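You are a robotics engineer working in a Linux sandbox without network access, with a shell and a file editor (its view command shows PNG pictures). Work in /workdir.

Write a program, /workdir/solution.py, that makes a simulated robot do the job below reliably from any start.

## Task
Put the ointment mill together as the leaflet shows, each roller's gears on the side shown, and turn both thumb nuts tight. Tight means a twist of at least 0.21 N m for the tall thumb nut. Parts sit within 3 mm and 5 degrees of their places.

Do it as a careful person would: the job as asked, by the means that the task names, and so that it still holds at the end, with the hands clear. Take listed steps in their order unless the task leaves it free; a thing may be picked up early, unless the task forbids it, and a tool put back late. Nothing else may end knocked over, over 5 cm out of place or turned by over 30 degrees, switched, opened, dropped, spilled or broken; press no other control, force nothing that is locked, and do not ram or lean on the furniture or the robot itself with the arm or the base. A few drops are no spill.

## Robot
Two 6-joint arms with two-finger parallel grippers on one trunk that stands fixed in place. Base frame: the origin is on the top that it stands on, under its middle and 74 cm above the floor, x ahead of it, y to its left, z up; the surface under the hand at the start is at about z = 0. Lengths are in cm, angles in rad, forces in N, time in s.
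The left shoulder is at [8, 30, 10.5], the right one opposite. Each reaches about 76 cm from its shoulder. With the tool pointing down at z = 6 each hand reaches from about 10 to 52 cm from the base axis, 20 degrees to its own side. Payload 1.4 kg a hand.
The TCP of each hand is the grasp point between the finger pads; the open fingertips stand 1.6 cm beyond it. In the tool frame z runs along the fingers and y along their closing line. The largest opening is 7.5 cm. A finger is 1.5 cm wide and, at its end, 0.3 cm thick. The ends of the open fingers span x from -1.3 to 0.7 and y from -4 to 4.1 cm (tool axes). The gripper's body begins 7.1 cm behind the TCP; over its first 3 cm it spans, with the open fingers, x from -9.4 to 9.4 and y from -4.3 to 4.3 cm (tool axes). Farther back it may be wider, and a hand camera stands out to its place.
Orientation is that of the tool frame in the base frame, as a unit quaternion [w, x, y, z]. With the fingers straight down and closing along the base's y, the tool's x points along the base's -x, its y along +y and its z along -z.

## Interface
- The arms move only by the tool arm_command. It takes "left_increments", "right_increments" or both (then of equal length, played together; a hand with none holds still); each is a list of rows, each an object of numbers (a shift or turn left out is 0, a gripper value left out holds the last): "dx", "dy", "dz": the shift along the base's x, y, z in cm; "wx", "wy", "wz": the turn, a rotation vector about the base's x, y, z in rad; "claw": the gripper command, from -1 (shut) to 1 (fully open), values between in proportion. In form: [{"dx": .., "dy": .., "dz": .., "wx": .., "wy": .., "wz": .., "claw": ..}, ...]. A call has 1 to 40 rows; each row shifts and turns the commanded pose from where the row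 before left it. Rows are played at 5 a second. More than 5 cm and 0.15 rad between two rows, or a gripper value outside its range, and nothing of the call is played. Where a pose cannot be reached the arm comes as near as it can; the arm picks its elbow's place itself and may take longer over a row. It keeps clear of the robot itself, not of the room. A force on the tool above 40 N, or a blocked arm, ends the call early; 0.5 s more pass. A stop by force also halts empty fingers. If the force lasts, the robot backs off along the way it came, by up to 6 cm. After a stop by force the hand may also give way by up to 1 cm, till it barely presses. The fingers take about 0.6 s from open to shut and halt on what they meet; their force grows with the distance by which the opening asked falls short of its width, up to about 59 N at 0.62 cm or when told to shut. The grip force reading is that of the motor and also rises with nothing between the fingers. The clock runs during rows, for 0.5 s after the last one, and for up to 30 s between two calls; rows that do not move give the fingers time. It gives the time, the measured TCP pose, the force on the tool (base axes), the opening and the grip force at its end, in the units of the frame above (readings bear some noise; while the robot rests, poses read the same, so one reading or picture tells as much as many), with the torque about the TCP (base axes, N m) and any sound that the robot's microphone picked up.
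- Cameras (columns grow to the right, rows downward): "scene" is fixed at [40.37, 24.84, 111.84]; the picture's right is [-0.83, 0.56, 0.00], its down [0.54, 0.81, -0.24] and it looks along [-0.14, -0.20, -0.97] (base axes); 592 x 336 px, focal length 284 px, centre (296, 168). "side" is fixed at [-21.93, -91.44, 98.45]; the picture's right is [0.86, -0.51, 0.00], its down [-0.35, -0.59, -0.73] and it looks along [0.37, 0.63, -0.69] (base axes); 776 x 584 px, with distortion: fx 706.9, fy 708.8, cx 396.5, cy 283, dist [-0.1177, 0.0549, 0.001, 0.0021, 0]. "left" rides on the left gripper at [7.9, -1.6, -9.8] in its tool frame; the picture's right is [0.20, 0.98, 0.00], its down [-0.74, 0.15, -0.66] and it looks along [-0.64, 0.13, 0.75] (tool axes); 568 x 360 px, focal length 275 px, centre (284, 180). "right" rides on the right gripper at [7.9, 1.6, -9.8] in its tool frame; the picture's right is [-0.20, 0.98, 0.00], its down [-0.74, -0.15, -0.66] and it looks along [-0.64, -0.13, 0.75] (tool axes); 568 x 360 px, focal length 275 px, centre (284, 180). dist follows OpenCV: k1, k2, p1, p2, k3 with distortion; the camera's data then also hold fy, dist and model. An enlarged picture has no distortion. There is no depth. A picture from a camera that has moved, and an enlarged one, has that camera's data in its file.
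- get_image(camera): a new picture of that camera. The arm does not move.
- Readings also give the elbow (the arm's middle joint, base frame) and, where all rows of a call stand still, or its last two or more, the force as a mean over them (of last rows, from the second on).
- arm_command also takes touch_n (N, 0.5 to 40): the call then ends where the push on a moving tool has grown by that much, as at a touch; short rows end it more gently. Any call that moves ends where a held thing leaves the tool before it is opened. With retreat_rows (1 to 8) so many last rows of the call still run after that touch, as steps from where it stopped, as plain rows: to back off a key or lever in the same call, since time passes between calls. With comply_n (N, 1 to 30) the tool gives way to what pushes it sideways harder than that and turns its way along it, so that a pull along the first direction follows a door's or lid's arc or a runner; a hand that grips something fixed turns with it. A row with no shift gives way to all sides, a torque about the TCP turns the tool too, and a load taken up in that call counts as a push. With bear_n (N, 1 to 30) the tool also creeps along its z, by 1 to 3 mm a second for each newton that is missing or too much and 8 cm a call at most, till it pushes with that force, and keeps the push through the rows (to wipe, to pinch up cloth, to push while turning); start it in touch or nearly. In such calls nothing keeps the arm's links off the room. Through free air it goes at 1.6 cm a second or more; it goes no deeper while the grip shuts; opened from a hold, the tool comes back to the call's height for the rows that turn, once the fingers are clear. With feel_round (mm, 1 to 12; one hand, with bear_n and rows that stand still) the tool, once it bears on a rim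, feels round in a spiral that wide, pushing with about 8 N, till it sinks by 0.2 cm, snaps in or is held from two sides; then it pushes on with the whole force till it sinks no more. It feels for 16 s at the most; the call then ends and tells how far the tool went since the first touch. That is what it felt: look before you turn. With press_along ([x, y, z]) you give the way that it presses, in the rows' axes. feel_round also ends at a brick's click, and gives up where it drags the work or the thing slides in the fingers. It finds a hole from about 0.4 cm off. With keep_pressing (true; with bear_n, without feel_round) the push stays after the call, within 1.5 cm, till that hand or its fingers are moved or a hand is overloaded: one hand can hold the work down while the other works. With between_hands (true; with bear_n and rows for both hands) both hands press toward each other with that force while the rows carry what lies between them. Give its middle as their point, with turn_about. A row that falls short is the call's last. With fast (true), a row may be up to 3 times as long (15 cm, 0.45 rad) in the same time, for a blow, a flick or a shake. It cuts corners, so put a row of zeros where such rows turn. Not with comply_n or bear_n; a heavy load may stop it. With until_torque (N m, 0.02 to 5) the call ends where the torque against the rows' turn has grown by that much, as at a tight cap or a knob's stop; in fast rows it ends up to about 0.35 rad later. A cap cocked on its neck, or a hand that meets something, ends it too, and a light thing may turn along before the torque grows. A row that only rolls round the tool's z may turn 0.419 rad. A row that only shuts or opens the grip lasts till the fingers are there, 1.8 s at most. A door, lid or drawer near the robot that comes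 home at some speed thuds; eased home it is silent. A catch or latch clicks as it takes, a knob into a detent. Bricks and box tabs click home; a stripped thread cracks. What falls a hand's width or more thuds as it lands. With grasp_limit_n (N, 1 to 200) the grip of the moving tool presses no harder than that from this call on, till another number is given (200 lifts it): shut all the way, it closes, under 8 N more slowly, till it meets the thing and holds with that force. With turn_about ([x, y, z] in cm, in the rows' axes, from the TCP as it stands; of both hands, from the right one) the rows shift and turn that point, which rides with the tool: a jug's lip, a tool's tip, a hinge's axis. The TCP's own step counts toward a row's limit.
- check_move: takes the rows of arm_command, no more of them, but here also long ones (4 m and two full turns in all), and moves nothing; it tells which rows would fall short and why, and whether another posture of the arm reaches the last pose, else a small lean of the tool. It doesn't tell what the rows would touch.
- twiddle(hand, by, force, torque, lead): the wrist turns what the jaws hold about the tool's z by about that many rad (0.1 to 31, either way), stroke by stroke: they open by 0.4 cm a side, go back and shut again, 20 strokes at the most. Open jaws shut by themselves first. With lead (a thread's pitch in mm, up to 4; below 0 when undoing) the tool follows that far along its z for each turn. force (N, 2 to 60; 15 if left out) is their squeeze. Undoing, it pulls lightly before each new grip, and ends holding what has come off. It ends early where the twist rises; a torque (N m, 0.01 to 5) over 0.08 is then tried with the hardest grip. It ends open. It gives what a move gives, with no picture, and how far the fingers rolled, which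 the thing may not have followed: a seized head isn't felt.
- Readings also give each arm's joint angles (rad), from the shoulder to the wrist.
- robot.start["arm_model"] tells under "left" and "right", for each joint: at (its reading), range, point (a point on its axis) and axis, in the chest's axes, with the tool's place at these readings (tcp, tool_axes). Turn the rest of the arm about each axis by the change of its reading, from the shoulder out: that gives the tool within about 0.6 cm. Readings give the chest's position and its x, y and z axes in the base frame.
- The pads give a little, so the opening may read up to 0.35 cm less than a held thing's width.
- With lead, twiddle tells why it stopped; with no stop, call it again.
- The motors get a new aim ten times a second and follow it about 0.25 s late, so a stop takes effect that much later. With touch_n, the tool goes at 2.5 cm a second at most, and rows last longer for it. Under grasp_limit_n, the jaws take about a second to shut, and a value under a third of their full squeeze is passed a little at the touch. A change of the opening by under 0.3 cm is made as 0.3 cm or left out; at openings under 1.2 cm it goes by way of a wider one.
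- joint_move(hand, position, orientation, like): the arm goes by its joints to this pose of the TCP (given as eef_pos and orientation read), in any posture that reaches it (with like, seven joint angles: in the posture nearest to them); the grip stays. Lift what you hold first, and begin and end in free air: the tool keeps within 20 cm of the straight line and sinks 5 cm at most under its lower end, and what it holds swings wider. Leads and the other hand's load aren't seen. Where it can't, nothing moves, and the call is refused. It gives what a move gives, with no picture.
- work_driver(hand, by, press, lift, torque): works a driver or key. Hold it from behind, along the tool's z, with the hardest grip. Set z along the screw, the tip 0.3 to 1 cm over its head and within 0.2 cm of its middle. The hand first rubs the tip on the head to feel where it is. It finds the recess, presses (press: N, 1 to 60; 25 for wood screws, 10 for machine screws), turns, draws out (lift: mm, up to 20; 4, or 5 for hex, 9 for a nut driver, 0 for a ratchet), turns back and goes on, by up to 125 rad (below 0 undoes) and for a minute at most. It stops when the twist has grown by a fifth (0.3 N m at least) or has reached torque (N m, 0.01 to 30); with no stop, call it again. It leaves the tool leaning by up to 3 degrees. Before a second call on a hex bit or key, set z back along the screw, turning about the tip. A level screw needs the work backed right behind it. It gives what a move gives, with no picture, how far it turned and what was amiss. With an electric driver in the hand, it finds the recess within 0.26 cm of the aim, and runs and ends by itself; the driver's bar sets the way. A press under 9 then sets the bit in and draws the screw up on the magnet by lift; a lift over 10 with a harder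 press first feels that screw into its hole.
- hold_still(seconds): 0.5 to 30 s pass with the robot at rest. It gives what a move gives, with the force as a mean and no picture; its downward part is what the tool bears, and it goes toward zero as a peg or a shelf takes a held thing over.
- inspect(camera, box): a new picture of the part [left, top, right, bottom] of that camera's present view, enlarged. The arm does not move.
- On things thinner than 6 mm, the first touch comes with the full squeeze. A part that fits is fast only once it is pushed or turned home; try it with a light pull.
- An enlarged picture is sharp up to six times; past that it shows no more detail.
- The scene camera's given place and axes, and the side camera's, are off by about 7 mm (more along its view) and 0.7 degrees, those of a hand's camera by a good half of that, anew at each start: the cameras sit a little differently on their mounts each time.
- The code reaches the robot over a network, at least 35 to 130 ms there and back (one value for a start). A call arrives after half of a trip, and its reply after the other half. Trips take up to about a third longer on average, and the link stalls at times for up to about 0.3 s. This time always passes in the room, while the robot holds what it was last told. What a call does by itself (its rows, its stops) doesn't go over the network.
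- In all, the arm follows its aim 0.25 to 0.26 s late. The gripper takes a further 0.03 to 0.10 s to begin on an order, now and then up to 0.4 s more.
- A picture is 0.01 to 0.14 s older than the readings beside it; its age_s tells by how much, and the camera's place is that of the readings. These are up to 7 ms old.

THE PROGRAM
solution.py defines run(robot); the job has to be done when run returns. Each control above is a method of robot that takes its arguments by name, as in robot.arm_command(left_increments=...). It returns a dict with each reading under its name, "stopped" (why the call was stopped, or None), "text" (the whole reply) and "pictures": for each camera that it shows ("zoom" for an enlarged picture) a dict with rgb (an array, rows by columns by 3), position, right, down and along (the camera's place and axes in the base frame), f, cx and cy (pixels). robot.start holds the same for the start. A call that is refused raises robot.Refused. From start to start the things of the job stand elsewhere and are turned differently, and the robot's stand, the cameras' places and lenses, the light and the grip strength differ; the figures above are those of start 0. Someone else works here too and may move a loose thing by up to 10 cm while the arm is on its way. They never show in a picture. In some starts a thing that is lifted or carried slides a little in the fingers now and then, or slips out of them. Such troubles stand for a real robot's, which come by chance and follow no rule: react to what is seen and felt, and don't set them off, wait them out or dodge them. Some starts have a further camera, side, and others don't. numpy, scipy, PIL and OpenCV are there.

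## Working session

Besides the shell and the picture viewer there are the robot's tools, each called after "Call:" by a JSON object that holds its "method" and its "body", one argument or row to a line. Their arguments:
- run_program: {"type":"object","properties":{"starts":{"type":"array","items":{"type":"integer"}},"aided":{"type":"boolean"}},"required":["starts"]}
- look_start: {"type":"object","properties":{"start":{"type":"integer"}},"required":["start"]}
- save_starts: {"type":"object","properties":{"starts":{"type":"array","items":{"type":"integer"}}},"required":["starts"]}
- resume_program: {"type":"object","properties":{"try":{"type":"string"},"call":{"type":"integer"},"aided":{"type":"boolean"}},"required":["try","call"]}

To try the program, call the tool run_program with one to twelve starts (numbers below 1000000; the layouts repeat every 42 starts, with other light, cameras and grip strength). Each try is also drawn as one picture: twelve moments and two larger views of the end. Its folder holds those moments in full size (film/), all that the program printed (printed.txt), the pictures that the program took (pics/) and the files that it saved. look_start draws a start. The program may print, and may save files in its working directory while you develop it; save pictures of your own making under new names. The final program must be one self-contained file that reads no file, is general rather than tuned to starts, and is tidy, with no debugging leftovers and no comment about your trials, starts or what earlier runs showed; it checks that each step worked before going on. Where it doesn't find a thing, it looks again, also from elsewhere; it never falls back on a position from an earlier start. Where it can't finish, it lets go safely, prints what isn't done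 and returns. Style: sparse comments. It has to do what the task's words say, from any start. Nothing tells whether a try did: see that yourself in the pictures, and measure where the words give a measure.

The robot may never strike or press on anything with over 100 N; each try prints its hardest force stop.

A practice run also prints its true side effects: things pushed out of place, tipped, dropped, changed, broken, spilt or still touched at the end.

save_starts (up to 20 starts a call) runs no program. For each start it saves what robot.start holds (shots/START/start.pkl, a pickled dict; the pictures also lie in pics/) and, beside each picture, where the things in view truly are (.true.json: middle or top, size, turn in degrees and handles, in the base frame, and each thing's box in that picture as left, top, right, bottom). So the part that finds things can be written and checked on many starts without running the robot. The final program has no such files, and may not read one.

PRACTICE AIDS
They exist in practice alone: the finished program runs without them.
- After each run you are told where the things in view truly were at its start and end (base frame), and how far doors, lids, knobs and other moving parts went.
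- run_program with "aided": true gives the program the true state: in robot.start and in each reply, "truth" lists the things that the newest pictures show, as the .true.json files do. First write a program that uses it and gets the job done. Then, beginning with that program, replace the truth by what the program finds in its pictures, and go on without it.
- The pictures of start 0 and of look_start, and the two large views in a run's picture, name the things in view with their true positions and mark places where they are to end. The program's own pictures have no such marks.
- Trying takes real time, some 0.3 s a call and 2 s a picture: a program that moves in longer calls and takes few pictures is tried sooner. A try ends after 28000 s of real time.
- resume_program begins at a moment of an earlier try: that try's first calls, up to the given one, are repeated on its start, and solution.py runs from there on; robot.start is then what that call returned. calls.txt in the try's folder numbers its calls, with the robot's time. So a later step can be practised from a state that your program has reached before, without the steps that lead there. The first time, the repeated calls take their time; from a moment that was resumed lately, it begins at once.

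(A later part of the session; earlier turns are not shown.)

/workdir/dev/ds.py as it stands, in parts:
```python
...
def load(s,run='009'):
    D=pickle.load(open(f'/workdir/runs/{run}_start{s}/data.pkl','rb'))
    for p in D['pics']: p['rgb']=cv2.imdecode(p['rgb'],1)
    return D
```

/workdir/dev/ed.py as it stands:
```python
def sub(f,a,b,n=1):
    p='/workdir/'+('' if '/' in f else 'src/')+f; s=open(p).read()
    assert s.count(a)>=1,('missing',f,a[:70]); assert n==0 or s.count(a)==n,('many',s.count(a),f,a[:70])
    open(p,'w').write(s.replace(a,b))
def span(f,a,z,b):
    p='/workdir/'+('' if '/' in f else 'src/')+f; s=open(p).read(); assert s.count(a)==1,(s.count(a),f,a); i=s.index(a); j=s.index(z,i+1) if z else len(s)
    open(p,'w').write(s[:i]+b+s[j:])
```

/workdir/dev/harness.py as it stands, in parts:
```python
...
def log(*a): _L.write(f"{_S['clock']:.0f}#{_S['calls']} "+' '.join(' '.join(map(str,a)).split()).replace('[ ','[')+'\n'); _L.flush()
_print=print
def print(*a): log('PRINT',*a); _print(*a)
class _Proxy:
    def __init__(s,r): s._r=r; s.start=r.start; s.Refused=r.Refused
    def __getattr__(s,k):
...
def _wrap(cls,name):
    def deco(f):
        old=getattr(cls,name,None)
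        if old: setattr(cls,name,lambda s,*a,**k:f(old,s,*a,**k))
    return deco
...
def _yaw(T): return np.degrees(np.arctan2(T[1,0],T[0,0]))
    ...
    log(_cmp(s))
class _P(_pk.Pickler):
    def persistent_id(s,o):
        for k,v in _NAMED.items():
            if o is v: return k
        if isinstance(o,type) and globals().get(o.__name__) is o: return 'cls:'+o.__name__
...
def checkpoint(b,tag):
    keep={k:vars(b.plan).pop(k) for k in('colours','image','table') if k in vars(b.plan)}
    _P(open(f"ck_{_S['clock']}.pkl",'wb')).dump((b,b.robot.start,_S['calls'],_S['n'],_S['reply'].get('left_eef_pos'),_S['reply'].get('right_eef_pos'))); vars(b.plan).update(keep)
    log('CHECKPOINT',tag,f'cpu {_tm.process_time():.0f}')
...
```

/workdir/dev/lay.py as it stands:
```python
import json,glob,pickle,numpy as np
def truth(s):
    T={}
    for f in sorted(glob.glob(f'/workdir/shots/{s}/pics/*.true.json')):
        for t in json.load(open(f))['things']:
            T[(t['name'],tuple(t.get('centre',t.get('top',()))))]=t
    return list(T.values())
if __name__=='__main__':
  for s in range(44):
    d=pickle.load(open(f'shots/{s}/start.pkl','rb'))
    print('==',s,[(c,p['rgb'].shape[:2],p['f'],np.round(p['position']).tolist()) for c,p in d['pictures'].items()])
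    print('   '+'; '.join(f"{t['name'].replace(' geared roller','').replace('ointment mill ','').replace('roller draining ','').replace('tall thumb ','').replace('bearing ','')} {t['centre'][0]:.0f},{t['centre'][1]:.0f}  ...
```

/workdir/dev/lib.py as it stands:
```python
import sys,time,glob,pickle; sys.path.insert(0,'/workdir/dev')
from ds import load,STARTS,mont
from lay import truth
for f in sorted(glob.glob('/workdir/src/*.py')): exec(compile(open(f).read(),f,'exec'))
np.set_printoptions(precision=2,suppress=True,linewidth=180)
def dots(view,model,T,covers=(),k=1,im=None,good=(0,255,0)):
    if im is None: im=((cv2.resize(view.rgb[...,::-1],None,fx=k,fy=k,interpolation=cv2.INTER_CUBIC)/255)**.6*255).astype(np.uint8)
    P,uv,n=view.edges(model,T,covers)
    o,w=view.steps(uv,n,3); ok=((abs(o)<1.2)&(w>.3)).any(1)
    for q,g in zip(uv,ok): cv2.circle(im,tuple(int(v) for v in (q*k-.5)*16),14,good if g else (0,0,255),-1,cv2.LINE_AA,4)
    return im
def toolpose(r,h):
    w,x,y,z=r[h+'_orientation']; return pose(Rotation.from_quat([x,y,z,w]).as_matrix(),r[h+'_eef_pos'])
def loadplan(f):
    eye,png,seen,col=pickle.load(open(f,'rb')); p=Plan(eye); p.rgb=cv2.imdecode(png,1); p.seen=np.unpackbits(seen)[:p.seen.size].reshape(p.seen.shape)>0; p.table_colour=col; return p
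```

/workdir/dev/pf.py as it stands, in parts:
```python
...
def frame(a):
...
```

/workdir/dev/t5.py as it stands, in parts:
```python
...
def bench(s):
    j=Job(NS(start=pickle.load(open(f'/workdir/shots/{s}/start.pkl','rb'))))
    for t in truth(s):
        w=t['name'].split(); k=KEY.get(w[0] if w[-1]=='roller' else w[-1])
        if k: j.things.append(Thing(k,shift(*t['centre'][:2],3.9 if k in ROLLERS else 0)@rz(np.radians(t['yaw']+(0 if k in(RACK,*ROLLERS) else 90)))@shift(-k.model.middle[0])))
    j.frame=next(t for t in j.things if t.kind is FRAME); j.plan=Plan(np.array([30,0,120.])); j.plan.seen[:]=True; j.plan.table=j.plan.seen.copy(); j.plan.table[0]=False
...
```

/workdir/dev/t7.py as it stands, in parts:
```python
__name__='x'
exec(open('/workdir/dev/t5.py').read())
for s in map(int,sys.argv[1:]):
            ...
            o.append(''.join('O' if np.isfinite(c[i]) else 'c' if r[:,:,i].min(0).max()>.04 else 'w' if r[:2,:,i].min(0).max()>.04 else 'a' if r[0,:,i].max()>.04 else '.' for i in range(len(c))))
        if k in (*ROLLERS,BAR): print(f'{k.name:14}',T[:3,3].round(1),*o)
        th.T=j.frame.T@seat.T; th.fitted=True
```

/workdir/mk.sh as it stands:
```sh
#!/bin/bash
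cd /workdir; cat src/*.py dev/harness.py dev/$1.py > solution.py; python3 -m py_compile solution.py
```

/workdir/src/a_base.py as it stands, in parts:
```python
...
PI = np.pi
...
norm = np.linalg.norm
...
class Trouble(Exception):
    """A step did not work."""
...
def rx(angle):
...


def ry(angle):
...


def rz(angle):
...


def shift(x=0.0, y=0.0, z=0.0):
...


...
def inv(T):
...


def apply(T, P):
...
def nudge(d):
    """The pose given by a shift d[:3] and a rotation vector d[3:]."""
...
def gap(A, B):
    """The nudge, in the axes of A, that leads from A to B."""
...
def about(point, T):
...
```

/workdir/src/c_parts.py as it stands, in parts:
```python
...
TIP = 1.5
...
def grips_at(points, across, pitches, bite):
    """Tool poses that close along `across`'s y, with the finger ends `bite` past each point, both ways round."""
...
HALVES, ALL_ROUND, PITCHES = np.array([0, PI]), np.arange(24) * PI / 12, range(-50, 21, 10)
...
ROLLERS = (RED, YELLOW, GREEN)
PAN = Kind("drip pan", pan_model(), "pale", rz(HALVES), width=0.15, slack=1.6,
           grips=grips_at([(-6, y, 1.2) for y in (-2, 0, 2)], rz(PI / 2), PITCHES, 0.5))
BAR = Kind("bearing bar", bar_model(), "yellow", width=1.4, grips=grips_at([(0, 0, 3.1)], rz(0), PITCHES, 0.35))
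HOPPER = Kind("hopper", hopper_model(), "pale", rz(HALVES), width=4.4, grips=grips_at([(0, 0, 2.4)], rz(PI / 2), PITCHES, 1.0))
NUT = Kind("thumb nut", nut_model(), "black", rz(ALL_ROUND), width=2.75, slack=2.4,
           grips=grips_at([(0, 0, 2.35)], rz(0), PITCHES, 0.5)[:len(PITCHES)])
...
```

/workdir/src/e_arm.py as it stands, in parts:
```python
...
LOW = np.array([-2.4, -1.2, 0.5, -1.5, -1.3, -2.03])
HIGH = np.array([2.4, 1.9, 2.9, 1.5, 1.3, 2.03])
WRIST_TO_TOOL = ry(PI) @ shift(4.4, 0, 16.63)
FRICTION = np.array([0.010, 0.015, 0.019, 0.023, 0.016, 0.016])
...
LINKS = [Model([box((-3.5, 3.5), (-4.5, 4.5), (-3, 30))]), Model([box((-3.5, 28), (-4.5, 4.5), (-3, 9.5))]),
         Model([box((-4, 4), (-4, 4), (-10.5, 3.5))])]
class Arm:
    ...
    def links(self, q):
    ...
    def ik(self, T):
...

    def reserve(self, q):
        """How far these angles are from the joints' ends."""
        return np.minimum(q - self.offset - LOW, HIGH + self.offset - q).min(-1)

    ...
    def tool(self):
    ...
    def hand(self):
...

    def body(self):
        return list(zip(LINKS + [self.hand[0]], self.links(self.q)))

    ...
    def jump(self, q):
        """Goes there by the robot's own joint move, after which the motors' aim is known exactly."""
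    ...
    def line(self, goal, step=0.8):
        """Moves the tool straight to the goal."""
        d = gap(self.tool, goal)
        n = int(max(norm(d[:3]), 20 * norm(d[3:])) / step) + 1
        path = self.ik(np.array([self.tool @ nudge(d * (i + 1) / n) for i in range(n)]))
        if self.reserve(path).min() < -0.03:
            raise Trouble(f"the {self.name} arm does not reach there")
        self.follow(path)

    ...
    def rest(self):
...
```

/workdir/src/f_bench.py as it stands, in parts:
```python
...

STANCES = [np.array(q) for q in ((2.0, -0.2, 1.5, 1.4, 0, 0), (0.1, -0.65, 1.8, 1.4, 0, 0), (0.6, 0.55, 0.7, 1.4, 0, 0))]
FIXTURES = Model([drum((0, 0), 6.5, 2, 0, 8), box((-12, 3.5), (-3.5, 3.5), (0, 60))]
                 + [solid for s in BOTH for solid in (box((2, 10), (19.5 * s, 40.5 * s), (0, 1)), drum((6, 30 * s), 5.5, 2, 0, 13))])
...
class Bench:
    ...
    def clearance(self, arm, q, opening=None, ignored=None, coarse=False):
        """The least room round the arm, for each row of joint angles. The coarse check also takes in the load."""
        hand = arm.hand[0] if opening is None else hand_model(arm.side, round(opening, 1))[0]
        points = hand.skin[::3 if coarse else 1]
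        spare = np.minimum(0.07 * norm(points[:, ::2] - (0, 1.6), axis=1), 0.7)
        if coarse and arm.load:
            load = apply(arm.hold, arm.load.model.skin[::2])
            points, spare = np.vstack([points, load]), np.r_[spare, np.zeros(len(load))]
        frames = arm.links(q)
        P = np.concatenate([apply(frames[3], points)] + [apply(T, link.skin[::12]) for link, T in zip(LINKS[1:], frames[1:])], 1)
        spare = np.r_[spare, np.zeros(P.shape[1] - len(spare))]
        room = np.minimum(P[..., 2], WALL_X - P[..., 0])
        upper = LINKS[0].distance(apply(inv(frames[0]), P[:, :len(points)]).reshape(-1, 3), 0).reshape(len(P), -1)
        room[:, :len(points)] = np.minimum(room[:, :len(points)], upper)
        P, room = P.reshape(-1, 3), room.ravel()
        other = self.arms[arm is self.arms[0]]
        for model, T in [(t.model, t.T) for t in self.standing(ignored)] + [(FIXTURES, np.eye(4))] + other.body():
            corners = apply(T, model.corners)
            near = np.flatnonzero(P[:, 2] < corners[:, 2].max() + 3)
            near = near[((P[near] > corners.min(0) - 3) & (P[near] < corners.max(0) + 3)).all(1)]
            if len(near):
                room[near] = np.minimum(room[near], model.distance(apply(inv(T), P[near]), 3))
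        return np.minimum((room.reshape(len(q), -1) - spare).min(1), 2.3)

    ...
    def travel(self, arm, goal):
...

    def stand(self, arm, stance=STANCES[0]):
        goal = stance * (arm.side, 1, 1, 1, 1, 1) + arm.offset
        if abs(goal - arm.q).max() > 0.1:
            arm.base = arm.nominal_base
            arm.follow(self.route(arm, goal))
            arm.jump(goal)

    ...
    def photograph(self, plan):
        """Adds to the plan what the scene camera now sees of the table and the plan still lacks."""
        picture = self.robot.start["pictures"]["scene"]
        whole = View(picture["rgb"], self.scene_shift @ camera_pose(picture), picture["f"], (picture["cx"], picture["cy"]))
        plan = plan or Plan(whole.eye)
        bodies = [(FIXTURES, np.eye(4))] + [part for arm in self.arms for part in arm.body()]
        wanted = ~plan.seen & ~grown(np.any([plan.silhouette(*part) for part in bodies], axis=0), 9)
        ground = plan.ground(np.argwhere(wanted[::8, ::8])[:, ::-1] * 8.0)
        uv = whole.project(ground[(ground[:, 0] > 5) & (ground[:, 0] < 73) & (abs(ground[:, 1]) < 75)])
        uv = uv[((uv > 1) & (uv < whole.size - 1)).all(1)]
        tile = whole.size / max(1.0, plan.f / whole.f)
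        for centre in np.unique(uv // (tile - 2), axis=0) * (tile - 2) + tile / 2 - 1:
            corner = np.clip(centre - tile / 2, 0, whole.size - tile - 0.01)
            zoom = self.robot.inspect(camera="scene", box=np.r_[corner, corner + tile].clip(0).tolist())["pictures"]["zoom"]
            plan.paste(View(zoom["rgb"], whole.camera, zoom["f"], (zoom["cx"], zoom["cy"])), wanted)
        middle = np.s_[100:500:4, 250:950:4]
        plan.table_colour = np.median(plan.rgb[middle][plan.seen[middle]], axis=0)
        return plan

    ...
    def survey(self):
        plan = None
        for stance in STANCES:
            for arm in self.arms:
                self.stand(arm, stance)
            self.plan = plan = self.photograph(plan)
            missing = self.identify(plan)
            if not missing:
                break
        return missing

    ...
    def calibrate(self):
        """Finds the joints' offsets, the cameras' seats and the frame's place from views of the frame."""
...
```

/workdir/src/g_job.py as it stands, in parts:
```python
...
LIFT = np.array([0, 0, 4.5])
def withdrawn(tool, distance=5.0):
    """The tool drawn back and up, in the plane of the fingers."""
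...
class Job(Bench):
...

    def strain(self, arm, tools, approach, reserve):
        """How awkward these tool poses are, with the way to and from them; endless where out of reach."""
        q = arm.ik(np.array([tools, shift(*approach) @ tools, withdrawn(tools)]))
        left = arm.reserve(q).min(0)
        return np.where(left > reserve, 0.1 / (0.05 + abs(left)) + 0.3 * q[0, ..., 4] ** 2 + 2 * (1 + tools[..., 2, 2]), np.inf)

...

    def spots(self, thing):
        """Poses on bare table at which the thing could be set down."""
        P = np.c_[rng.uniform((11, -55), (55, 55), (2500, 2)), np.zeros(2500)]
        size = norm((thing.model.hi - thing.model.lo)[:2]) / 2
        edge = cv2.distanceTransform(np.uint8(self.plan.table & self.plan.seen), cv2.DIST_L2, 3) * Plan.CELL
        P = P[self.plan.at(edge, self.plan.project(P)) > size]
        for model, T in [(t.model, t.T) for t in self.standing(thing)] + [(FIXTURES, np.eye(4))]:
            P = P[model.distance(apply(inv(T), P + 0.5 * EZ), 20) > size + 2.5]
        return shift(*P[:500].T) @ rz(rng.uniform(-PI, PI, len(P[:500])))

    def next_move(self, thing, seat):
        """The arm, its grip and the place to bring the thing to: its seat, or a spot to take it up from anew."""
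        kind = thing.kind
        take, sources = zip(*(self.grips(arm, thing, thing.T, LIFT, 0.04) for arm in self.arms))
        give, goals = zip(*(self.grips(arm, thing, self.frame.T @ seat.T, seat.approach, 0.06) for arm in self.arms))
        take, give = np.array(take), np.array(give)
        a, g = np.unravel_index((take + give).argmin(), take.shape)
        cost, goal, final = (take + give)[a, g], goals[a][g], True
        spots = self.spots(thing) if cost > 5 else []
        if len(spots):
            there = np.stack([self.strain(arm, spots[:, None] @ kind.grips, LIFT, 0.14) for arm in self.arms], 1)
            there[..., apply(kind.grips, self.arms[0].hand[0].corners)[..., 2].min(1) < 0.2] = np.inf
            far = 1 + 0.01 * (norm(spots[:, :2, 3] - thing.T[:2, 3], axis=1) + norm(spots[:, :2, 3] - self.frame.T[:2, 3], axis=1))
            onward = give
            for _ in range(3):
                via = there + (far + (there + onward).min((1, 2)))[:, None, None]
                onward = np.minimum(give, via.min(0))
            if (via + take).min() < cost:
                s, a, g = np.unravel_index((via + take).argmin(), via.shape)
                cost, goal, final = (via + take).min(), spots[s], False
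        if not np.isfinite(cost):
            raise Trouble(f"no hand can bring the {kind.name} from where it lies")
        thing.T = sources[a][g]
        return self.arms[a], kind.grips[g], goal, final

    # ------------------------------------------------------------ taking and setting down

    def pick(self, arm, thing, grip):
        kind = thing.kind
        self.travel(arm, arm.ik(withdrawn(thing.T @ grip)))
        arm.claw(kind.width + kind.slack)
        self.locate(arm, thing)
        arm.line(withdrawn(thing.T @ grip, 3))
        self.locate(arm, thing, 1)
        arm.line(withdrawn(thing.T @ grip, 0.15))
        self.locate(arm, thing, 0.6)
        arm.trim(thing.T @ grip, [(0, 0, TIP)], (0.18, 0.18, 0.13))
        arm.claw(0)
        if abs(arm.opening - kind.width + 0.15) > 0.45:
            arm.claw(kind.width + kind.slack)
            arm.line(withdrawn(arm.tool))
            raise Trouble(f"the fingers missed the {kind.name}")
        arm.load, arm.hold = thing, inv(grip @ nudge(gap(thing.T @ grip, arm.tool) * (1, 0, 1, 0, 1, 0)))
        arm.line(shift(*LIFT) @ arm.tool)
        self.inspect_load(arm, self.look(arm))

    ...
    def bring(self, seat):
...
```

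```bash
cd /workdir && cat > /tmp/e.py <<'E'
exec(open('/workdir/dev/ed.py').read())
sub('e_arm.py','''    def reserve(self, q):''','''    def reach(self, T):
        """Joint angles for tool poses, leaned outward about the finger ends as far as the joints need."""
        for _ in range(8):
            q = self.ik(T)
            excess = np.maximum((q - self.offset - HIGH)[..., 3], (LOW + self.offset - q)[..., 2]) + 0.01
            hinge = shift(*np.moveaxis(apply(T, (0, 0, TIP)), -1, 0)) @ rz(q[..., 0])
            T = hinge @ ry(-0.4 * np.clip(excess, 0, 0.3)) @ inv(hinge) @ T
        return q

    def reserve(self, q):''')
sub('e_arm.py','''    def body(self):
        return list(zip(LINKS + [self.hand[0]], self.links(self.q)))''','''    def body(self, q):
        return list(zip(LINKS + [self.hand[0]], self.links(q)))

    def stance(self, i=0):
        return STANCES[i] * (self.side, 1, 1, 1, 1, 1) + self.offset''')
sub('e_arm.py','path = self.ik(np.array([self.tool @ nudge','path = self.reach(np.array([self.tool @ nudge')
sub('f_bench.py','''STANCES = [np.array(q) for q in ((2.0, -0.2, 1.5, 1.4, 0, 0), (0.1, -0.65, 1.8, 1.4, 0, 0), (0.6, 0.55, 0.7, 1.4, 0, 0))]
''','')
sub('e_arm.py','''WRIST_TO_TOOL = ry''','''STANCES = np.array([(2.0, -0.2, 1.5, 1.4, 0, 0), (0.1, -0.65, 1.8, 1.4, 0, 0), (0.6, 0.55, 0.7, 1.4, 0, 0)])
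WRIST_TO_TOOL = ry''')
sub('f_bench.py','+ other.body():','+ other.body(other.q if coarse else other.stance()):')
sub('f_bench.py','''    def stand(self, arm, stance=STANCES[0]):
        goal = stance * (arm.side, 1, 1, 1, 1, 1) + arm.offset
''','''    def stand(self, arm, stance=0):
        goal = arm.stance(stance)
''')
sub('f_bench.py','for part in arm.body()]','for part in arm.body(arm.q)]')
sub('f_bench.py','for stance in STANCES:','for stance in range(len(STANCES)):')
sub('f_bench.py','''        for arm in self.arms:
            places = self.viewpoints''','''        for arm in self.arms:
            self.stand(self.arms[arm is self.arms[0]])
            places = self.viewpoints''')
sub('c_parts.py','for y in (-2, 0, 2)]','for y in (-3.5, -2, 0, 2, 3.5)]')
sub('c_parts.py','grips=grips_at([(0, 0, 3.1)], rz(0), PITCHES, 0.35))','\n           grips=grips_at([(x, 0, 3.1) for x in (0, -4.2, 4.2)], rz(0), PITCHES, 0.35))')
sub('c_parts.py','width=1.4, \n','width=1.4,\n')
span('g_job.py','    def strain(','    def spots(','''    def strain(self, arm, kind, poses, straight, reserve):
        """How awkward each grip is at these poses and for a straight lift from them; endless where out of reach."""
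        tools = poses[:, None] @ kind.grips
        q = arm.ik(np.array([tools, shift(z=straight) @ tools]))
        left = arm.reserve(q).min(0)
        cost = 0.15 / (0.1 + abs(left)) + 0.3 * q[0, ..., 4] ** 2 + 2 * (1 + tools[..., 2, 2]) + 0.1 * norm(kind.grips[:, :2, 3], axis=1)
        return np.where(left > reserve, cost, np.inf)

    def grips(self, arm, thing, T, straight=1.0, reserve=0.03):
        """For each grip of the thing at T: its least cost over the thing's symmetries, and the pose that has it."""
        kind = thing.kind
        poses = T @ kind.turns
        costs = self.strain(arm, kind, poses, straight, reserve)
        for i in np.flatnonzero(np.isfinite(costs).any(0)):
            fit = np.isfinite(costs[:, i])
            tools = poses[fit] @ kind.grips[i]
            q = arm.reach(np.array([tools, withdrawn(tools, 2), withdrawn(tools), shift(*LIFT / 2) @ tools]))
            room = self.clearance(arm, q.reshape(-1, 6), kind.width + kind.slack, thing).reshape(4, -1).min(0)
            costs[fit, i] += np.where((room > 0) & (arm.reserve(q).min(0) > -0.01), 0.3 / (0.3 + abs(room)), np.inf)
        return costs.min(0), poses[costs.argmin(0)]

''')
span('g_job.py','    def next_move(','    # ------------------------------------------------------------ taking','''    def next_move(self, thing, seat):
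        """The arm, its grip and the place to bring the thing to: its seat, or a spot to take it up from anew."""
        def both(*where):
            costs, poses = zip(*(self.grips(arm, thing, *where) for arm in self.arms))
            return np.array(costs), np.array(poses)

        take, sources = both(thing.T)
        give, goals = both(self.frame.T @ seat.T, seat.gates[0] + 0.8, 0.05)
        costs, final = take + give, np.isfinite(take + give).any()
        if not final and np.isfinite(take).any():
            spots = self.spots(thing)
            there = np.stack([self.strain(arm, thing.kind, spots, 1, 0.14) for arm in self.arms], 1)
            far = 0.01 * (norm(spots[:, :2, 3] - thing.T[:2, 3], axis=1) + 2 * norm(spots[:, :2, 3] - self.frame.T[:2, 3], axis=1))
            for n, s in enumerate(np.argsort((take + there).min((1, 2)) + (there + give).min((1, 2)).clip(0, 50) + far)[:30]):
                here, poses = both(spots[s], 1, 0.12)
                via = take + here + min((here + give).min(), 50) + far[s]
                if via.min() < costs.min():
                    costs, goals = via, poses
                if costs.min() < 50 and n > 2:
                    break
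        if not np.isfinite(costs).any():
            raise Trouble(f"no hand can bring the {thing.kind.name} from where it lies")
        a, g = np.unravel_index(costs.argmin(), costs.shape)
        thing.T = sources[a, g]
        return self.arms[a], thing.kind.grips[g], goals[a, g], final

''')
sub('g_job.py','self.travel(arm, arm.ik(','self.travel(arm, arm.reach(',0)
sub('dev/t5.py','a.ik(','a.reach(',0)
E
python3 /tmp/e.py && (export OMP_NUM_THREADS=1 OPENBLAS_NUM_THREADS=1; python3 dev/t5.py $(seq 0 20) > /tmp/a.txt & python3 dev/t5.py $(seq 21 41) > /tmp/b.txt; wait; cat /tmp/a.txt /tmp/b.txt)
```

```text
0 [30.  5.] 16s pan:r30 red:l25 yel:l48 gre:l45 bar:r40 bar:r20 hop:r0l20 nut:l20 nut:l30 chu:r30
1 [30. 15.] 14s pan:r30 red:l18 yel:l48 gre:l45 bar:l10 bar:r40 hop:l20 nut:l20 nut:r30 chu:r20l30
2 [30. 15.] 13s pan:r30 red:l25 yel:l48 gre:l45 bar:l40 bar:r40 hop:l50 nut:l20 nut:l20 chu:l20r10
3 [30.  5.] 14s pan:r30 red:l25 yel:l48 gre:l45 bar:r0l20 bar:r30 hop:r30 nut:l20 nut:l30 chu:r30
4 [30.  5.] 13s pan:l30 red:l18 yel:l48 gre:l45 bar:r0l20 bar:r20 hop:r30 nut:l20 nut:l20 chu:r30
5 [30.  5.] 13s pan:r30 red:l25 yel:l48 gre:l45 bar:r10l20 bar:r20 hop:r30 nut:l20 nut:l30 chu:r30
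6 [30. -5.] 14s pan:l30 red:l25 yel:l48 gre:l46 bar:r40 bar:r20 hop:r20 nut:l30 nut:r30 chu:r10r10
7 [30.  5.] 13s pan:l30 red:l25 yel:l48 gre:l45 bar:r20l20 bar:r20 hop:r30 nut:l20 nut:l20 chu:r30
8 [30. 10.] 17s pan:r0l30 red:l18 yel:l48 gre:l45 bar:r30l20 bar:r30 hop:r30 nut:l30 nut:l20 chu:r30
9 [30. -5.] 18s pan:r0r30 red:l25 yel:l48 gre:l46 bar:r20 bar:r20r20 hop:r20 nut:l20 nut:l40 chu:r10r10
10 [30. 15.] 16s pan:r30 red:l25 yel:l48 gre:l45 bar:l50 bar:r10l20 hop:l10 nut:l20 nut:l20 chu:l10r10
11 [ 30. -15.] 15s pan:r0r30 red:l33 yel:l48 gre:l46 bar:r20 bar:r30 hop:r10 nut:l40 nut:r20 chu:r30
12 [30.  5.] 15s pan:l30 red:l25 yel:l48 gre:l45 bar:r0l20 bar:r10r20 hop:r30 nut:l20 nut:l20 chu:r10r10
13 [25. 10.] 13s pan:r30 red:l18 yel:l48 gre:l45 bar:r20l20 bar:r20 hop:l20 nut:l20 nut:l20 chu:l0
14 [30.  5.] 17s pan:l30 red:l25 yel:l48 gre:l46 bar:r40 bar:r0r20 hop:r30 nut:l20 nut:r30 chu:l40r10
15 [ 30. -15.] 18s pan:r0r30 red:r18 yel:l48 gre:r45 bar:r10 bar:r30r10 hop:r10 nut:l30 nut:l50 chu:r10r30
16 [30. 15.] 11s pan:r30 red:l18 yel:l48 gre:l45 bar:r0l40 bar:r40 hop:l20 nut:l20 nut:l20 chu:r30
17 [ 30. -15.] 13s pan:r10r30 red:l36 yel:l48 gre:l46 bar:r20 bar:r10 hop:r10 nut:r20 nut:r20 chu:r20
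18 [30.  5.] 12s pan:r30 red:l25 yel:l48 gre:l46 bar:r40 bar:l50 hop:r30 nut:l20 nut:l30 chu:r30
19 [30. -5.] 15s pan:r30 red:l25 yel:l48 gre:l46 bar:r20 bar:r0r20 hop:r0r20 nut:l30 nut:l30 chu:r20r10
20 [30. 10.] 13s pan:r30 red:l18 yel:l48 gre:l45 bar:r0l20 bar:r30 hop:l20 nut:l20 nut:l20 chu:r30r0
21 [30. 15.] 22s pan:r0l30 red:l25 yel:l48 gre:l45 bar:r0l20 bar:r40 hop:r40 nut:l20 nut:l30 chu:r10
22 [30.  5.] 20s pan:l30 red:l18 yel:l48 gre:l45 bar:r10l20 bar:r10l30 hop:r30 nut:l20 nut:l30 chu:r30
23 [30. -5.] 14s pan:r30 red:l25 yel:l48 gre:l46 bar:r20 bar:r20 hop:r20 nut:l30 nut:l40 chu:r10r10
24 [30. 15.] 15s pan:l30 red:l18 yel:l48 gre:l45 bar:r0l20 bar:l40 hop:r40 nut:l20 nut:l30 chu:r0r10
25 [30. 15.] 12s pan:l30 red:l25 yel:l48 gre:l45 bar:r30l20 bar:r0l20 hop:r40 nut:l20 nut:l30 chu:r30
26 [ 30. -15.] 13s pan:r30 red:l33 yel:l48 gre:l46 bar:r10r10 bar:r30 hop:r10 nut:l30 nut:r30 chu:r20
27 [30. 15.] 18s pan:l30 red:l18 yel:l48 gre:l45 bar:r30l10 bar:r10l20 hop:r40 nut:l10 nut:l20 chu:l30
28 [30. -5.] 17s pan:l30 red:l25 yel:l48 gre:l46 bar:r30 bar:r10 hop:r20 nut:l20 nut:r20 chu:r10
29 [ 30. -15.] 17s pan:r0r30 red:r18 yel:l48 gre:r45 bar:r0r20 bar:r20 hop:r10 nut:l30 nut:l50 chu:r20
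30 [30. 15.] 20s pan:r10r30 red:l18 yel:l48 gre:l45 bar:r0l20 bar:r40 hop:l20 nut:l20 nut:l20 chu:l20r10
31 [30. 15.] 12s pan:r30 red:l18 yel:l48 gre:l45 bar:r0l20 bar:r0l20 hop:r40 nut:l20 nut:l20 chu:FAIL
32 [30.  5.] 9s pan:l30 red:l25 yel:l48 gre:l46 bar:r40 bar:r20 hop:r30 nut:l20 nut:l20 chu:FAIL
33 [25. 15.] 17s pan:l30 red:l18 yel:l48 gre:l45 bar:l10(X,22) bar:r30l10 hop:r30 nut:l40 nut:l20 chu:r10
34 [30. 15.] 12s pan:r30 red:l25 yel:l48 gre:l45 bar:l40 bar:r40 hop:l40 nut:l20 nut:l20 chu:r20
35 [30. 15.] 19s pan:l30 red:l25 yel:l48 gre:l45 bar:r0l20 bar:r40 hop:r0l20 nut:l20 nut:l20 chu:r10r10
36 [25. 10.] 16s pan:r10r30 red:l18 yel:l48 gre:l45 bar:l20 bar:r30 hop:r30 nut:l20 nut:l20 chu:r30(37,X)
37 [30. 15.] 14s pan:l30 red:l18 yel:l48 gre:l45 bar:r10l20 bar:FAIL hop:l50 nut:l20 nut:l20 chu:l30
38 [30. 15.] 16s pan:l30 red:l25 yel:l48 gre:l45 bar:r0l20 bar:r50 hop:r40 nut:l20 nut:l20 chu:l10r10
39 [30. 15.] 15s pan:l30 red:l18 yel:l48 gre:l45 bar:l30 bar:r40 hop:r0l20 nut:l20 nut:l20 chu:r30r10
40 [30. 15.] 9s pan:r30 red:l25 yel:l48 gre:l45 bar:r30l20 bar:l10 hop:r40 nut:l30 nut:l20 chu:l30
41 [30. -5.] 12s pan:r0r30 red:l25 yel:l48 gre:l45 bar:r20 bar:r40r10 hop:r20 nut:l20 nut:l30 chu:r10
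```

```bash
cd /workdir && sed -i 's/if k in (\*ROLLERS,BAR)/if k in (CHUTE,BAR)/; s/T\[:3,3\].round(1),/T[:3,3].round(1),round(np.degrees(np.arctan2(T[1,0],T[0,0]))),/' dev/t7.py && python3 dev/t7.py 31 32 33 36 37; python3 - <<'E'
import sys; sys.path.insert(0,'/workdir/dev')
from lay import truth
for s in (31,32,33,36,37): print(s,'; '.join(f"{t['name'].split()[-1]} {t['centre'][0]:.0f},{t['centre'][1]:.0f} {t['yaw']:.0f}" for t in truth(s)))
E
```

```text
== 31 [30. 15.]
31 pan 17,-1 96; chute 62,-11 26; hopper 36,-22 168; bar 23,-12 64; bar 34,-38 85; roller 30,43 -8; roller 30,51 -8; roller 28,36 -8; nut 43,55 -174; nut 33,66 -103; rack 29,46 -8; box 70,-43 -102; frame 30,15 -90; leaflet 57,27 -88
32 pan 25,-20 -97; chute 48,-1 72; hopper 20,-36 73; bar 39,-21 -33; bar 44,-44 -73; roller 43,28 5; roller 42,35 5; roller 43,20 5; nut 21,40 79; nut 28,22 0; rack 42,30 5; frame 30,5 -90; leaflet 65,5 -89; box 70,-53 -102
33 pan 26,-6 -91; chute 42,-13 -145; hopper 29,-26 -95; bar 11,-11 -65; bar 60,-18 110; roller 31,39 2; roller 29,46 2; roller 30,31 2; nut 57,59 47; nut 39,58 -154; rack 30,41 2; box 65,-43 -102; frame 25,15 -90
36 pan 56,-19 169; chute 41,-5 -100; hopper 37,-39 110; bar 26,-17 -120; bar 50,-37 -39; roller 26,35 29; roller 22,42 29; roller 29,28 29; nut 43,24 1; nut 34,63 -157; rack 24,37 29; frame 25,10 -90; leaflet 60,11 -88; box 65,-48 -102
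37 pan 22,-9 97; chute 43,-12 -94; hopper 25,-24 48; bar 28,0 83; bar 61,-24 -155; roller 39,45 -24; roller 41,52 -24; roller 35,39 -24; nut 23,41 147; nut 43,29 -145; rack 39,48 -24; box 70,-43 -102; frame 30,15 -90; leaflet 62,6 -93Traceback (most recent call last):
  File "/workdir/dev/t7.py", line 11, in <module>
    c,_=j.grips(a,th,T,LIFT,0.04)
        ~~~~~~~^^^^^^^^^^^^^^^^^^
  File "/workdir/src/g_job.py", line 45, in grips
    costs = self.strain(arm, kind, poses, straight, reserve)
  File "/workdir/src/g_job.py", line 36, in strain
    q = arm.ik(np.array([tools, shift(z=straight) @ tools]))
                                ~~~~~~~~~~~~~~~~~~^~~~~~~
ValueError: operands could not be broadcast together with remapped shapes [original->remapped]: (3,4,4)->(3,newaxis,newaxis) (2,80,4,4)->(2,80,newaxis,newaxis)  and requested shape (4,4)
```

```bash
cd /workdir && cat > dev/t7.py <<'E'
__name__='x'
exec(open('/workdir/dev/t5.py').read())
def why(j,a,th,tools):
    q=a.reach(np.array([tools, withdrawn(tools, 2), withdrawn(tools), shift(*LIFT / 2) @ tools])); k=th.kind; keep=j.things; best=(9,'')
    for t in [None]+keep:
        if t is th: continue
        j.things=[t] if t else []; c=j.clearance(a,q,k.width+k.slack).min()
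        if c<best[0]-1e-6: best=(c,t.kind.name[0].upper() if t else 'T')
    j.things=keep; return best[1] if best[0]<=0 else 'w'
for s in map(int,sys.argv[2:]):
    j=bench(s); print('==',s,j.frame.T[:2,3].round())
    for seat in SEATS:
        th=next(t for t in j.things if t.kind is seat.kind and not t.fitted); k=th.kind
        for T,st in((th.T,1),(j.frame.T@seat.T,seat.gates[0]+.8)):
          o=[]
          if k.name.split()[-1] in sys.argv[1] and (st==1 or 'seat' in sys.argv[1]):
            for a in j.arms:
                r=j.strain(a,k,T@k.turns,st,.03); c,_=j.grips(a,th,T,st)
                o.append(''.join('o' if np.isfinite(c[i]) else why(j,a,th,(T@k.turns)[r[:,i].argmin()]@k.grips[i]) if np.isfinite(r[:,i].min()) else '.' for i in range(len(c))))
            print(f'{k.name:14}',T[:3,3].round(1),round(np.degrees(np.arctan2(T[1,0],T[0,0]))),*o)
        th.T=j.frame.T@seat.T; th.fitted=True
E
python3 dev/t7.py chute 31 32; python3 dev/t7.py bar 33 37;  python3 dev/t7.py pan,seat 0 13
```

```text
== 31 [30. 15.]
chute          [ 62.2 -11.2   0. ] 116 ................................ ................................
== 32 [30.  5.]
chute          [48.5 -1.4  0. ] 162 ........FFR.............RRRH.... ........YYTTT...........RR......
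== 33 [25. 15.]
bearing bar    [ 11.4 -11.4   0. ] 25 ...ToooooooooTTT....ToooooooTTT...ooooooooooooTT oooooooo......oooooooooo.....ooooooooooo........
bearing bar    [ 59.6 -17.7   0. ] -160 ................................................ ........ooo.............oo..............oooo....
== 37 [30. 15.]
bearing bar    [27.6  0.1  0. ] 173 ........ooooooo.........ooooooo........oTToooooo .....ooooooooooo......ooooooooo.....ooooTooooooo
bearing bar    [ 61.3 -24.3   0. ] -65 ................................................ ................................................
== 0 [30.  5.]
drip pan       [ 16.4 -15.5   0. ] 56 TTTTooo.TTo.....TTToooo.TToo....TToooo..TTTo....Tooooo..TTTTo...Tooooo..TTTTT... ..TToooo.ooooooT..Tooooo.ooooooo.Toooooo..oooooo.ooooooo..ooooooTooooooo..oooooo
drip pan       [32.7  5.   2.6] 0 FFFFF...FFFFF.FFFFFFF...FFoFF..FFFFF....FFFFFF..FFFF....FFFFFF..FFFF....FFFFFF.. FFFFF...FFF.....FFFFF...FFF.....FFFFF...FFF.....FFoF....FFFF....FFFF....FFFF....
== 13 [25. 10.]
drip pan       [ 38.5 -10.4   0. ] 115 HHoooooo...ooooHHHooooo....ooooHHHooooo....ooooHHHoooo......ooooHHoooo......oooo HHooooo.Tooooo..HHooooo.Tooooo..HHooooo.Toooooo.HHoooo..Toooooo.HHoooo..Toooooo.
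drip pan       [27.7 10.   2.6] 0 FFFFFF..GFFFFFFFFFFFFF..FGoFFFFFGFFFFF..FFFFFF.FGFFFF...FFFFFF.FGFFFF..FRFFFFF.. FFFFF...FFF.....FFFFF...FFF.....FFFF....FFF.....FFoF....FFFF....FFFF....FFFF....
```

Call:
{"method": "look_start", "body": {
  "start": 32
}}

```text
clock: 0.0
left_eef_pos: [39.72, 29.38, 11.27]
left_orientation: [-0.006, -0.003, 1.0, -0.005]
left_ft_force: [-0.3, -1.4, -0.9]
left_moment: [0.0, -0.01, 0.01]
left_gripper_width: 7.49
left_gripper_force: 0.0
left_joint angles: [0.01, 0.438, 0.0, 1.339, 1.377, 1.56, 0.017]
left_elbow: [19.21, 29.89, 34.4]
right_eef_pos: [39.78, -29.33, 12.11]
right_orientation: [-0.011, 0.003, 1.0, 0.007]
right_ft_force: [-0.2, 0.4, 0.5]
right_moment: [0.03, -0.02, 0.01]
right_gripper_width: 7.49
right_gripper_force: 0.0
right_joint angles: [0.01, 0.452, 0.0, 1.288, 1.424, 1.557, 0.016]
right_elbow: [19.5, -29.9, 34.2]
chest position: [0.01, 0.02, 10.49]
chest axes: [[1.0, 0.0, 0.0], [0.0, 1.0, 0.0], [0.0, 0.0, 1.0]]
pictures: runs/015_start32/pics/000_scene.png, runs/015_start32/pics/000_right.png, runs/015_start32/pics/000_left.png, runs/015_start32/pics/000_side.png
```

View /workdir/runs/015_start32/pics/000_side.png

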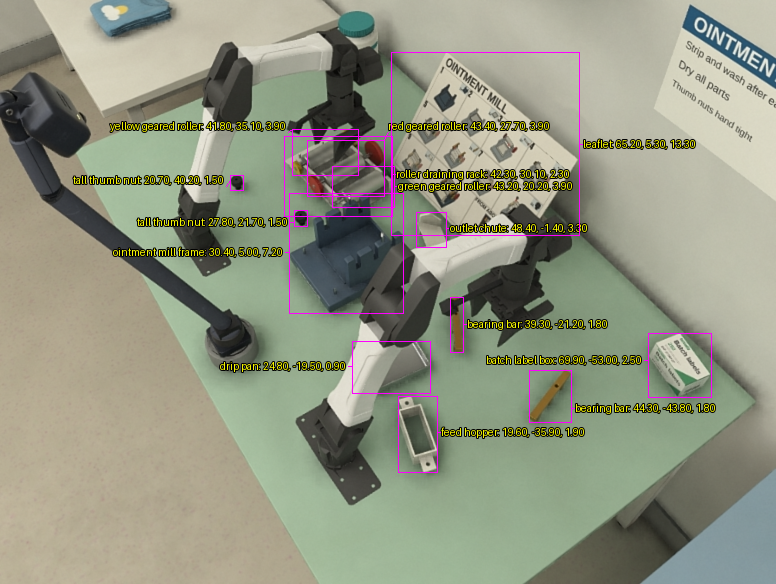

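```bash
cd /workdir && cat > /tmp/e.py <<'E'
exec(open('/workdir/dev/ed.py').read())
sub('c_parts.py','for y in (-3.5, -2, 0, 2, 3.5)], rz(PI / 2), PITCHES, 0.5))','for y in (-2.6, -1.3, 0, 1.3, 2.6)], rz(PI / 2), PITCHES, 0.5)\n           + grips_at([(0, 5.2, 1.2)], rz(0), PITCHES, 0.5))')
span('g_job.py','    def grips(','    def spots(','''    def grips(self, arm, thing, T, straight=1.0, reserve=0.03, cants=(0,)):
        """For each grip of the thing at T: its least cost over the thing's symmetries and the fingers' cants,
        and the poses of the thing and of the tool that have it."""
        kind = thing.kind
        poses, cants = np.tile(T @ kind.turns, (len(cants), 1, 1)), np.repeat(cants, len(kind.turns))[:, None]
        tools = poses[:, None] @ kind.grips @ about((0, 0, 1), rx(cants))
        costs = self.strain(arm, tools, straight, reserve) + 6 * abs(cants) + 0.1 * norm(kind.grips[:, :2, 3], axis=1)
        costs[apply(tools @ inv(kind.grips), kind.model.corners)[..., 2].min(-1) < -0.9] = np.inf
        for i, column in enumerate(costs.T):
            for fit in np.array_split(np.argsort(column)[:np.isfinite(column).sum()], [1, 6]):
                if len(fit) and np.argmin(column) in fit:
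                    way = [tools[fit, i], withdrawn(tools[fit, i], 2), withdrawn(tools[fit, i]), shift(*LIFT / 2) @ tools[fit, i]]
                    q = arm.reach(np.array(way))
                    room = self.clearance(arm, q.reshape(-1, 6), kind.width + kind.slack, thing).reshape(4, -1).min(0)
                    column[fit] += np.where((room > 0) & (arm.reserve(q).min(0) > -0.01), 0.3 / (0.3 + abs(room)) - 1, np.inf)
        best = costs.argmin(0)
        return costs.min(0) + 1, poses[best], tools[best, range(len(best))]

''')
sub('g_job.py','''    def strain(self, arm, kind, poses, straight, reserve):
        """How awkward each grip is at these poses and for a straight lift from them; endless where out of reach."""
        tools = poses[:, None] @ kind.grips
''','''    def strain(self, arm, tools, straight, reserve):
        """How awkward these tool poses are, with a straight lift from them; endless where out of reach."""
''')
sub('g_job.py',''' + 2 * (1 + tools[..., 2, 2]) + 0.1 * norm(kind.grips[:, :2, 3], axis=1)''',''' + 2 * (1 + tools[..., 2, 2])''')
span('g_job.py','    def next_move(','    # ------------------------------------------------------------ taking','''    def next_move(self, thing, seat):
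        """The arm, its grip and the place to bring the thing to: its seat, or a spot to take it up from anew."""
        def both(*where, **options):
            return map(np.array, zip(*(self.grips(arm, thing, *where, **options) for arm in self.arms)))

        take, sources, tools = both(thing.T, cants=(0,) if thing.kind in (*ROLLERS, NUT) else (0, 0.2, -0.2, 0.38, -0.38))
        give, goals, _ = both(self.frame.T @ seat.T, seat.gates[0] + 0.8, 0.05)
        costs, final = take + give, np.isfinite(take + give).any()
        if not final and np.isfinite(take).any():
            spots = self.spots(thing)
            there = np.stack([self.strain(arm, spots[:, None] @ thing.kind.grips, 1, 0.14) for arm in self.arms], 1)
            far = 0.01 * (norm(spots[:, :2, 3] - thing.T[:2, 3], axis=1) + 2 * norm(spots[:, :2, 3] - self.frame.T[:2, 3], axis=1))
            for n, s in enumerate(np.argsort((take + there).min((1, 2)) + (there + give).min((1, 2)).clip(0, 50) + far)[:30]):
                here, poses, _ = both(spots[s], 1, 0.12)
                via = take + here + min((here + give).min(), 50) + far[s]
                if via.min() < costs.min():
                    costs, goals = via, poses
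                if costs.min() < 50 and n > 2:
                    break
        if not np.isfinite(costs).any():
            raise Trouble(f"no hand can bring the {thing.kind.name} from where it lies")
        best = np.unravel_index(costs.argmin(), costs.shape)
        thing.T = sources[best]
        return self.arms[best[0]], inv(thing.T) @ tools[best], goals[best], final

''')
sub('g_job.py','''        arm.load, arm.hold = thing, inv(grip @ nudge(gap(thing.T @ grip, arm.tool) * (1, 0, 1, 0, 1, 0)))
''','''        square = min(kind.grips, key=lambda option: norm(option - grip))
        arm.load, arm.hold = thing, inv(square @ nudge(gap(thing.T @ square, arm.tool) * (1, 0, 1, 0, 1, 0)))
''')
sub('dev/t5.py','''a.load,a.hold=th,inv(g); a.read=a.reach(shift(*LIFT)@th.T@g)''','''a.read=a.reach(shift(*LIFT)@th.T@g); g0=g; g=min(th.kind.grips,key=lambda x:norm(x-g)); a.load,a.hold=th,inv(g); o+='/'*round(norm(gap(g,g0)[3:])/.2)''')
E
python3 /tmp/e.py && (export OMP_NUM_THREADS=1 OPENBLAS_NUM_THREADS=1; python3 dev/t5.py 0 1 2 8 11 13 15 > /tmp/a.txt & python3 dev/t5.py 31 32 33 36 37 38 18 > /tmp/b.txt; wait; cat /tmp/a.txt /tmp/b.txt)
```

```text
0 [30.  5.] 12s pan:r30 red:l25 yel:l48 gre:l45 bar:r40 bar:r20 hop:r0l20 nut:l20 nut:l30 chu:r30
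1 [30. 15.] 11s pan:r30 red:l18 yel:l48 gre:l45 bar:l10 bar:r40 hop:l20 nut:l20 nut:r30 chu:r20l30
2 [30. 15.] 11s pan:r30 red:l25 yel:l48 gre:l45 bar:l40 bar:r40 hop:/l30 nut:l20 nut:l20 chu:l20r10
8 [30. 10.] 17s pan:r0l30 red:l18 yel:l48 gre:l45 bar:r30l20 bar:r30 hop:r30 nut:l30 nut:l20 chu:r30
11 [ 30. -15.] 14s pan:/r30 red:l33 yel:l48 gre:l46 bar:r20 bar:r30 hop:r10 nut:l40 nut:r20 chu:r30
13 [25. 10.] 15s pan:r30 red:l18 yel:l48 gre:l45 bar:r20l20 bar:r20 hop:l20 nut:l20 nut:l20 chu:l0(15,X)
15 [ 30. -15.] 16s pan:r0r30 red:r18 yel:l48 gre:r45 bar:r10 bar:r30r10 hop:r10 nut:l30 nut:l50 chu:r10r30
31 [30. 15.] 15s pan:r30 red:l18 yel:l48 gre:l45 bar:r0l20 bar:r10l20 hop:r40 nut:l20 nut:l20 chu:/r10r10
32 [30.  5.] 10s pan:l30 red:l25 yel:l48 gre:l46 bar:r40 bar:r20 hop:r30 nut:l20 nut:l20 chu://r10
33 [25. 15.] 12s pan:l30 red:l18 yel:l48 gre:l45 bar:l10(X,23) bar:r30l20 hop:r30 nut:l40 nut:l20 chu:r10
36 [25. 10.] 14s pan:r20r30 red:l18 yel:l48 gre:l45 bar:l20 bar:r30 hop:r30 nut:l20 nut:l20 chu:r30(37,X)
37 [30. 15.] 14s pan:l30 red:l25 yel:l48 gre:l45 bar:r0l20 bar:/r10l20 hop:/l30 nut:l20 nut:l20 chu:l30
38 [30. 15.] 13s pan:l30 red:l25 yel:l48 gre:l45 bar:r0l20 bar:r50 hop:r40 nut:l20 nut:l20 chu:l10r10
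18 [30.  5.] 11s pan:r30 red:l25 yel:l48 gre:l45 bar:r40 bar:l50 hop:r30 nut:l20 nut:l20 chu:r30
```

```bash
cd /workdir && cat > /tmp/e.py <<'E'
exec(open('/workdir/dev/ed.py').read())
sub('dev/harness.py','''class _P(_pk.Pickler):''','''def _key(kind): return {'red roller':'red g','yellow roller':'yellow','green roller':'green'}.get(kind.name,kind.name)
def _true(b,kind,T):
    """truth of the thing (relative to the frame) and the error of T against it"""
    tr=[u for u in _S['truth'] if _key(kind) in u['name']]; fr=[u for u in [*_S['truth'],*b.robot.start.get('truth',[])] if 'frame' in u['name']]
    if not tr or not fr: return ''
    c=apply(T,kind.model.middle)-b.frame.T[:3,3]; o=np.array(fr[0]['centre'])*(1,1,0); u=min(tr,key=lambda u:norm(c+o-u['centre']))
    return f"TRUE {(u['centre']-o).round(1)} yaw {u['yaw']:.0f} tilt {u.get('tilt')} mine-true {(c+o-u['centre']).round(1)} myaw {_yaw(T):.0f} frame {fr[0]['centre'][:2]} {fr[0]['yaw']:.0f}"
@_wrap(Job,'next_move')
def _f(old,s,thing,*a,**k):
    r=old(s,thing,*a,**k); log('MOVE',thing.kind.name,r[0].name,'grip',r[1][:3,3].round(1),r[1][:3,2],'from',thing.T[:3,3].round(1),'to',r[2][:3,3].round(1),r[3]); return r
@_wrap(Bench,'inspect_load')
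def _f(old,s,arm,*a,**k):
    r=old(s,arm,*a,**k); log('  load',(inv(s.frame.T)@arm.tool@arm.hold)[:3,3],_true(s,arm.load.kind,arm.tool@arm.hold),'F',arm.force.round(0)); return r
@_wrap(Job,'check')
def _f(old,s,arm,thing,*a,**k):
    try: return old(s,arm,thing,*a,**k)
    finally: log('CHECK',thing.kind.name,(inv(s.frame.T)@thing.T)[:3,3],_true(s,thing.kind,thing.T))
@_wrap(Arm,'claw')
def _f(old,s,*a,**k):
    T=s.tool; old(s,*a,**k); log('  claw',a,s.opening,(s.tool-T)[:3,3])
@_wrap(Arm,'dip')
def _f(old,s,d,*a,**k):
    T=s.tool; old(s,d,*a,**k); log('  dip',round(d,2),(s.tool-T)[:3,3])
class _P(_pk.Pickler):''')
E
python3 /tmp/e.py; cat > dev/x2.py <<'E'
def main(robot,b):
    if b is None:
        b=Job(robot); b.done=0
        for arm in b.arms: arm.jump(np.r_[arm.q[0],STANCES[0][1:]])
        b.survey(); b.calibrate()
    for seat in SEATS[b.done:7]:
        b.arms[0].rest(); checkpoint(b,b.done)
        b.bring(seat); b.done+=1
    b.arms[0].rest(); checkpoint(b,b.done)
E
./mk.sh x2
```

```text
(no output)
```

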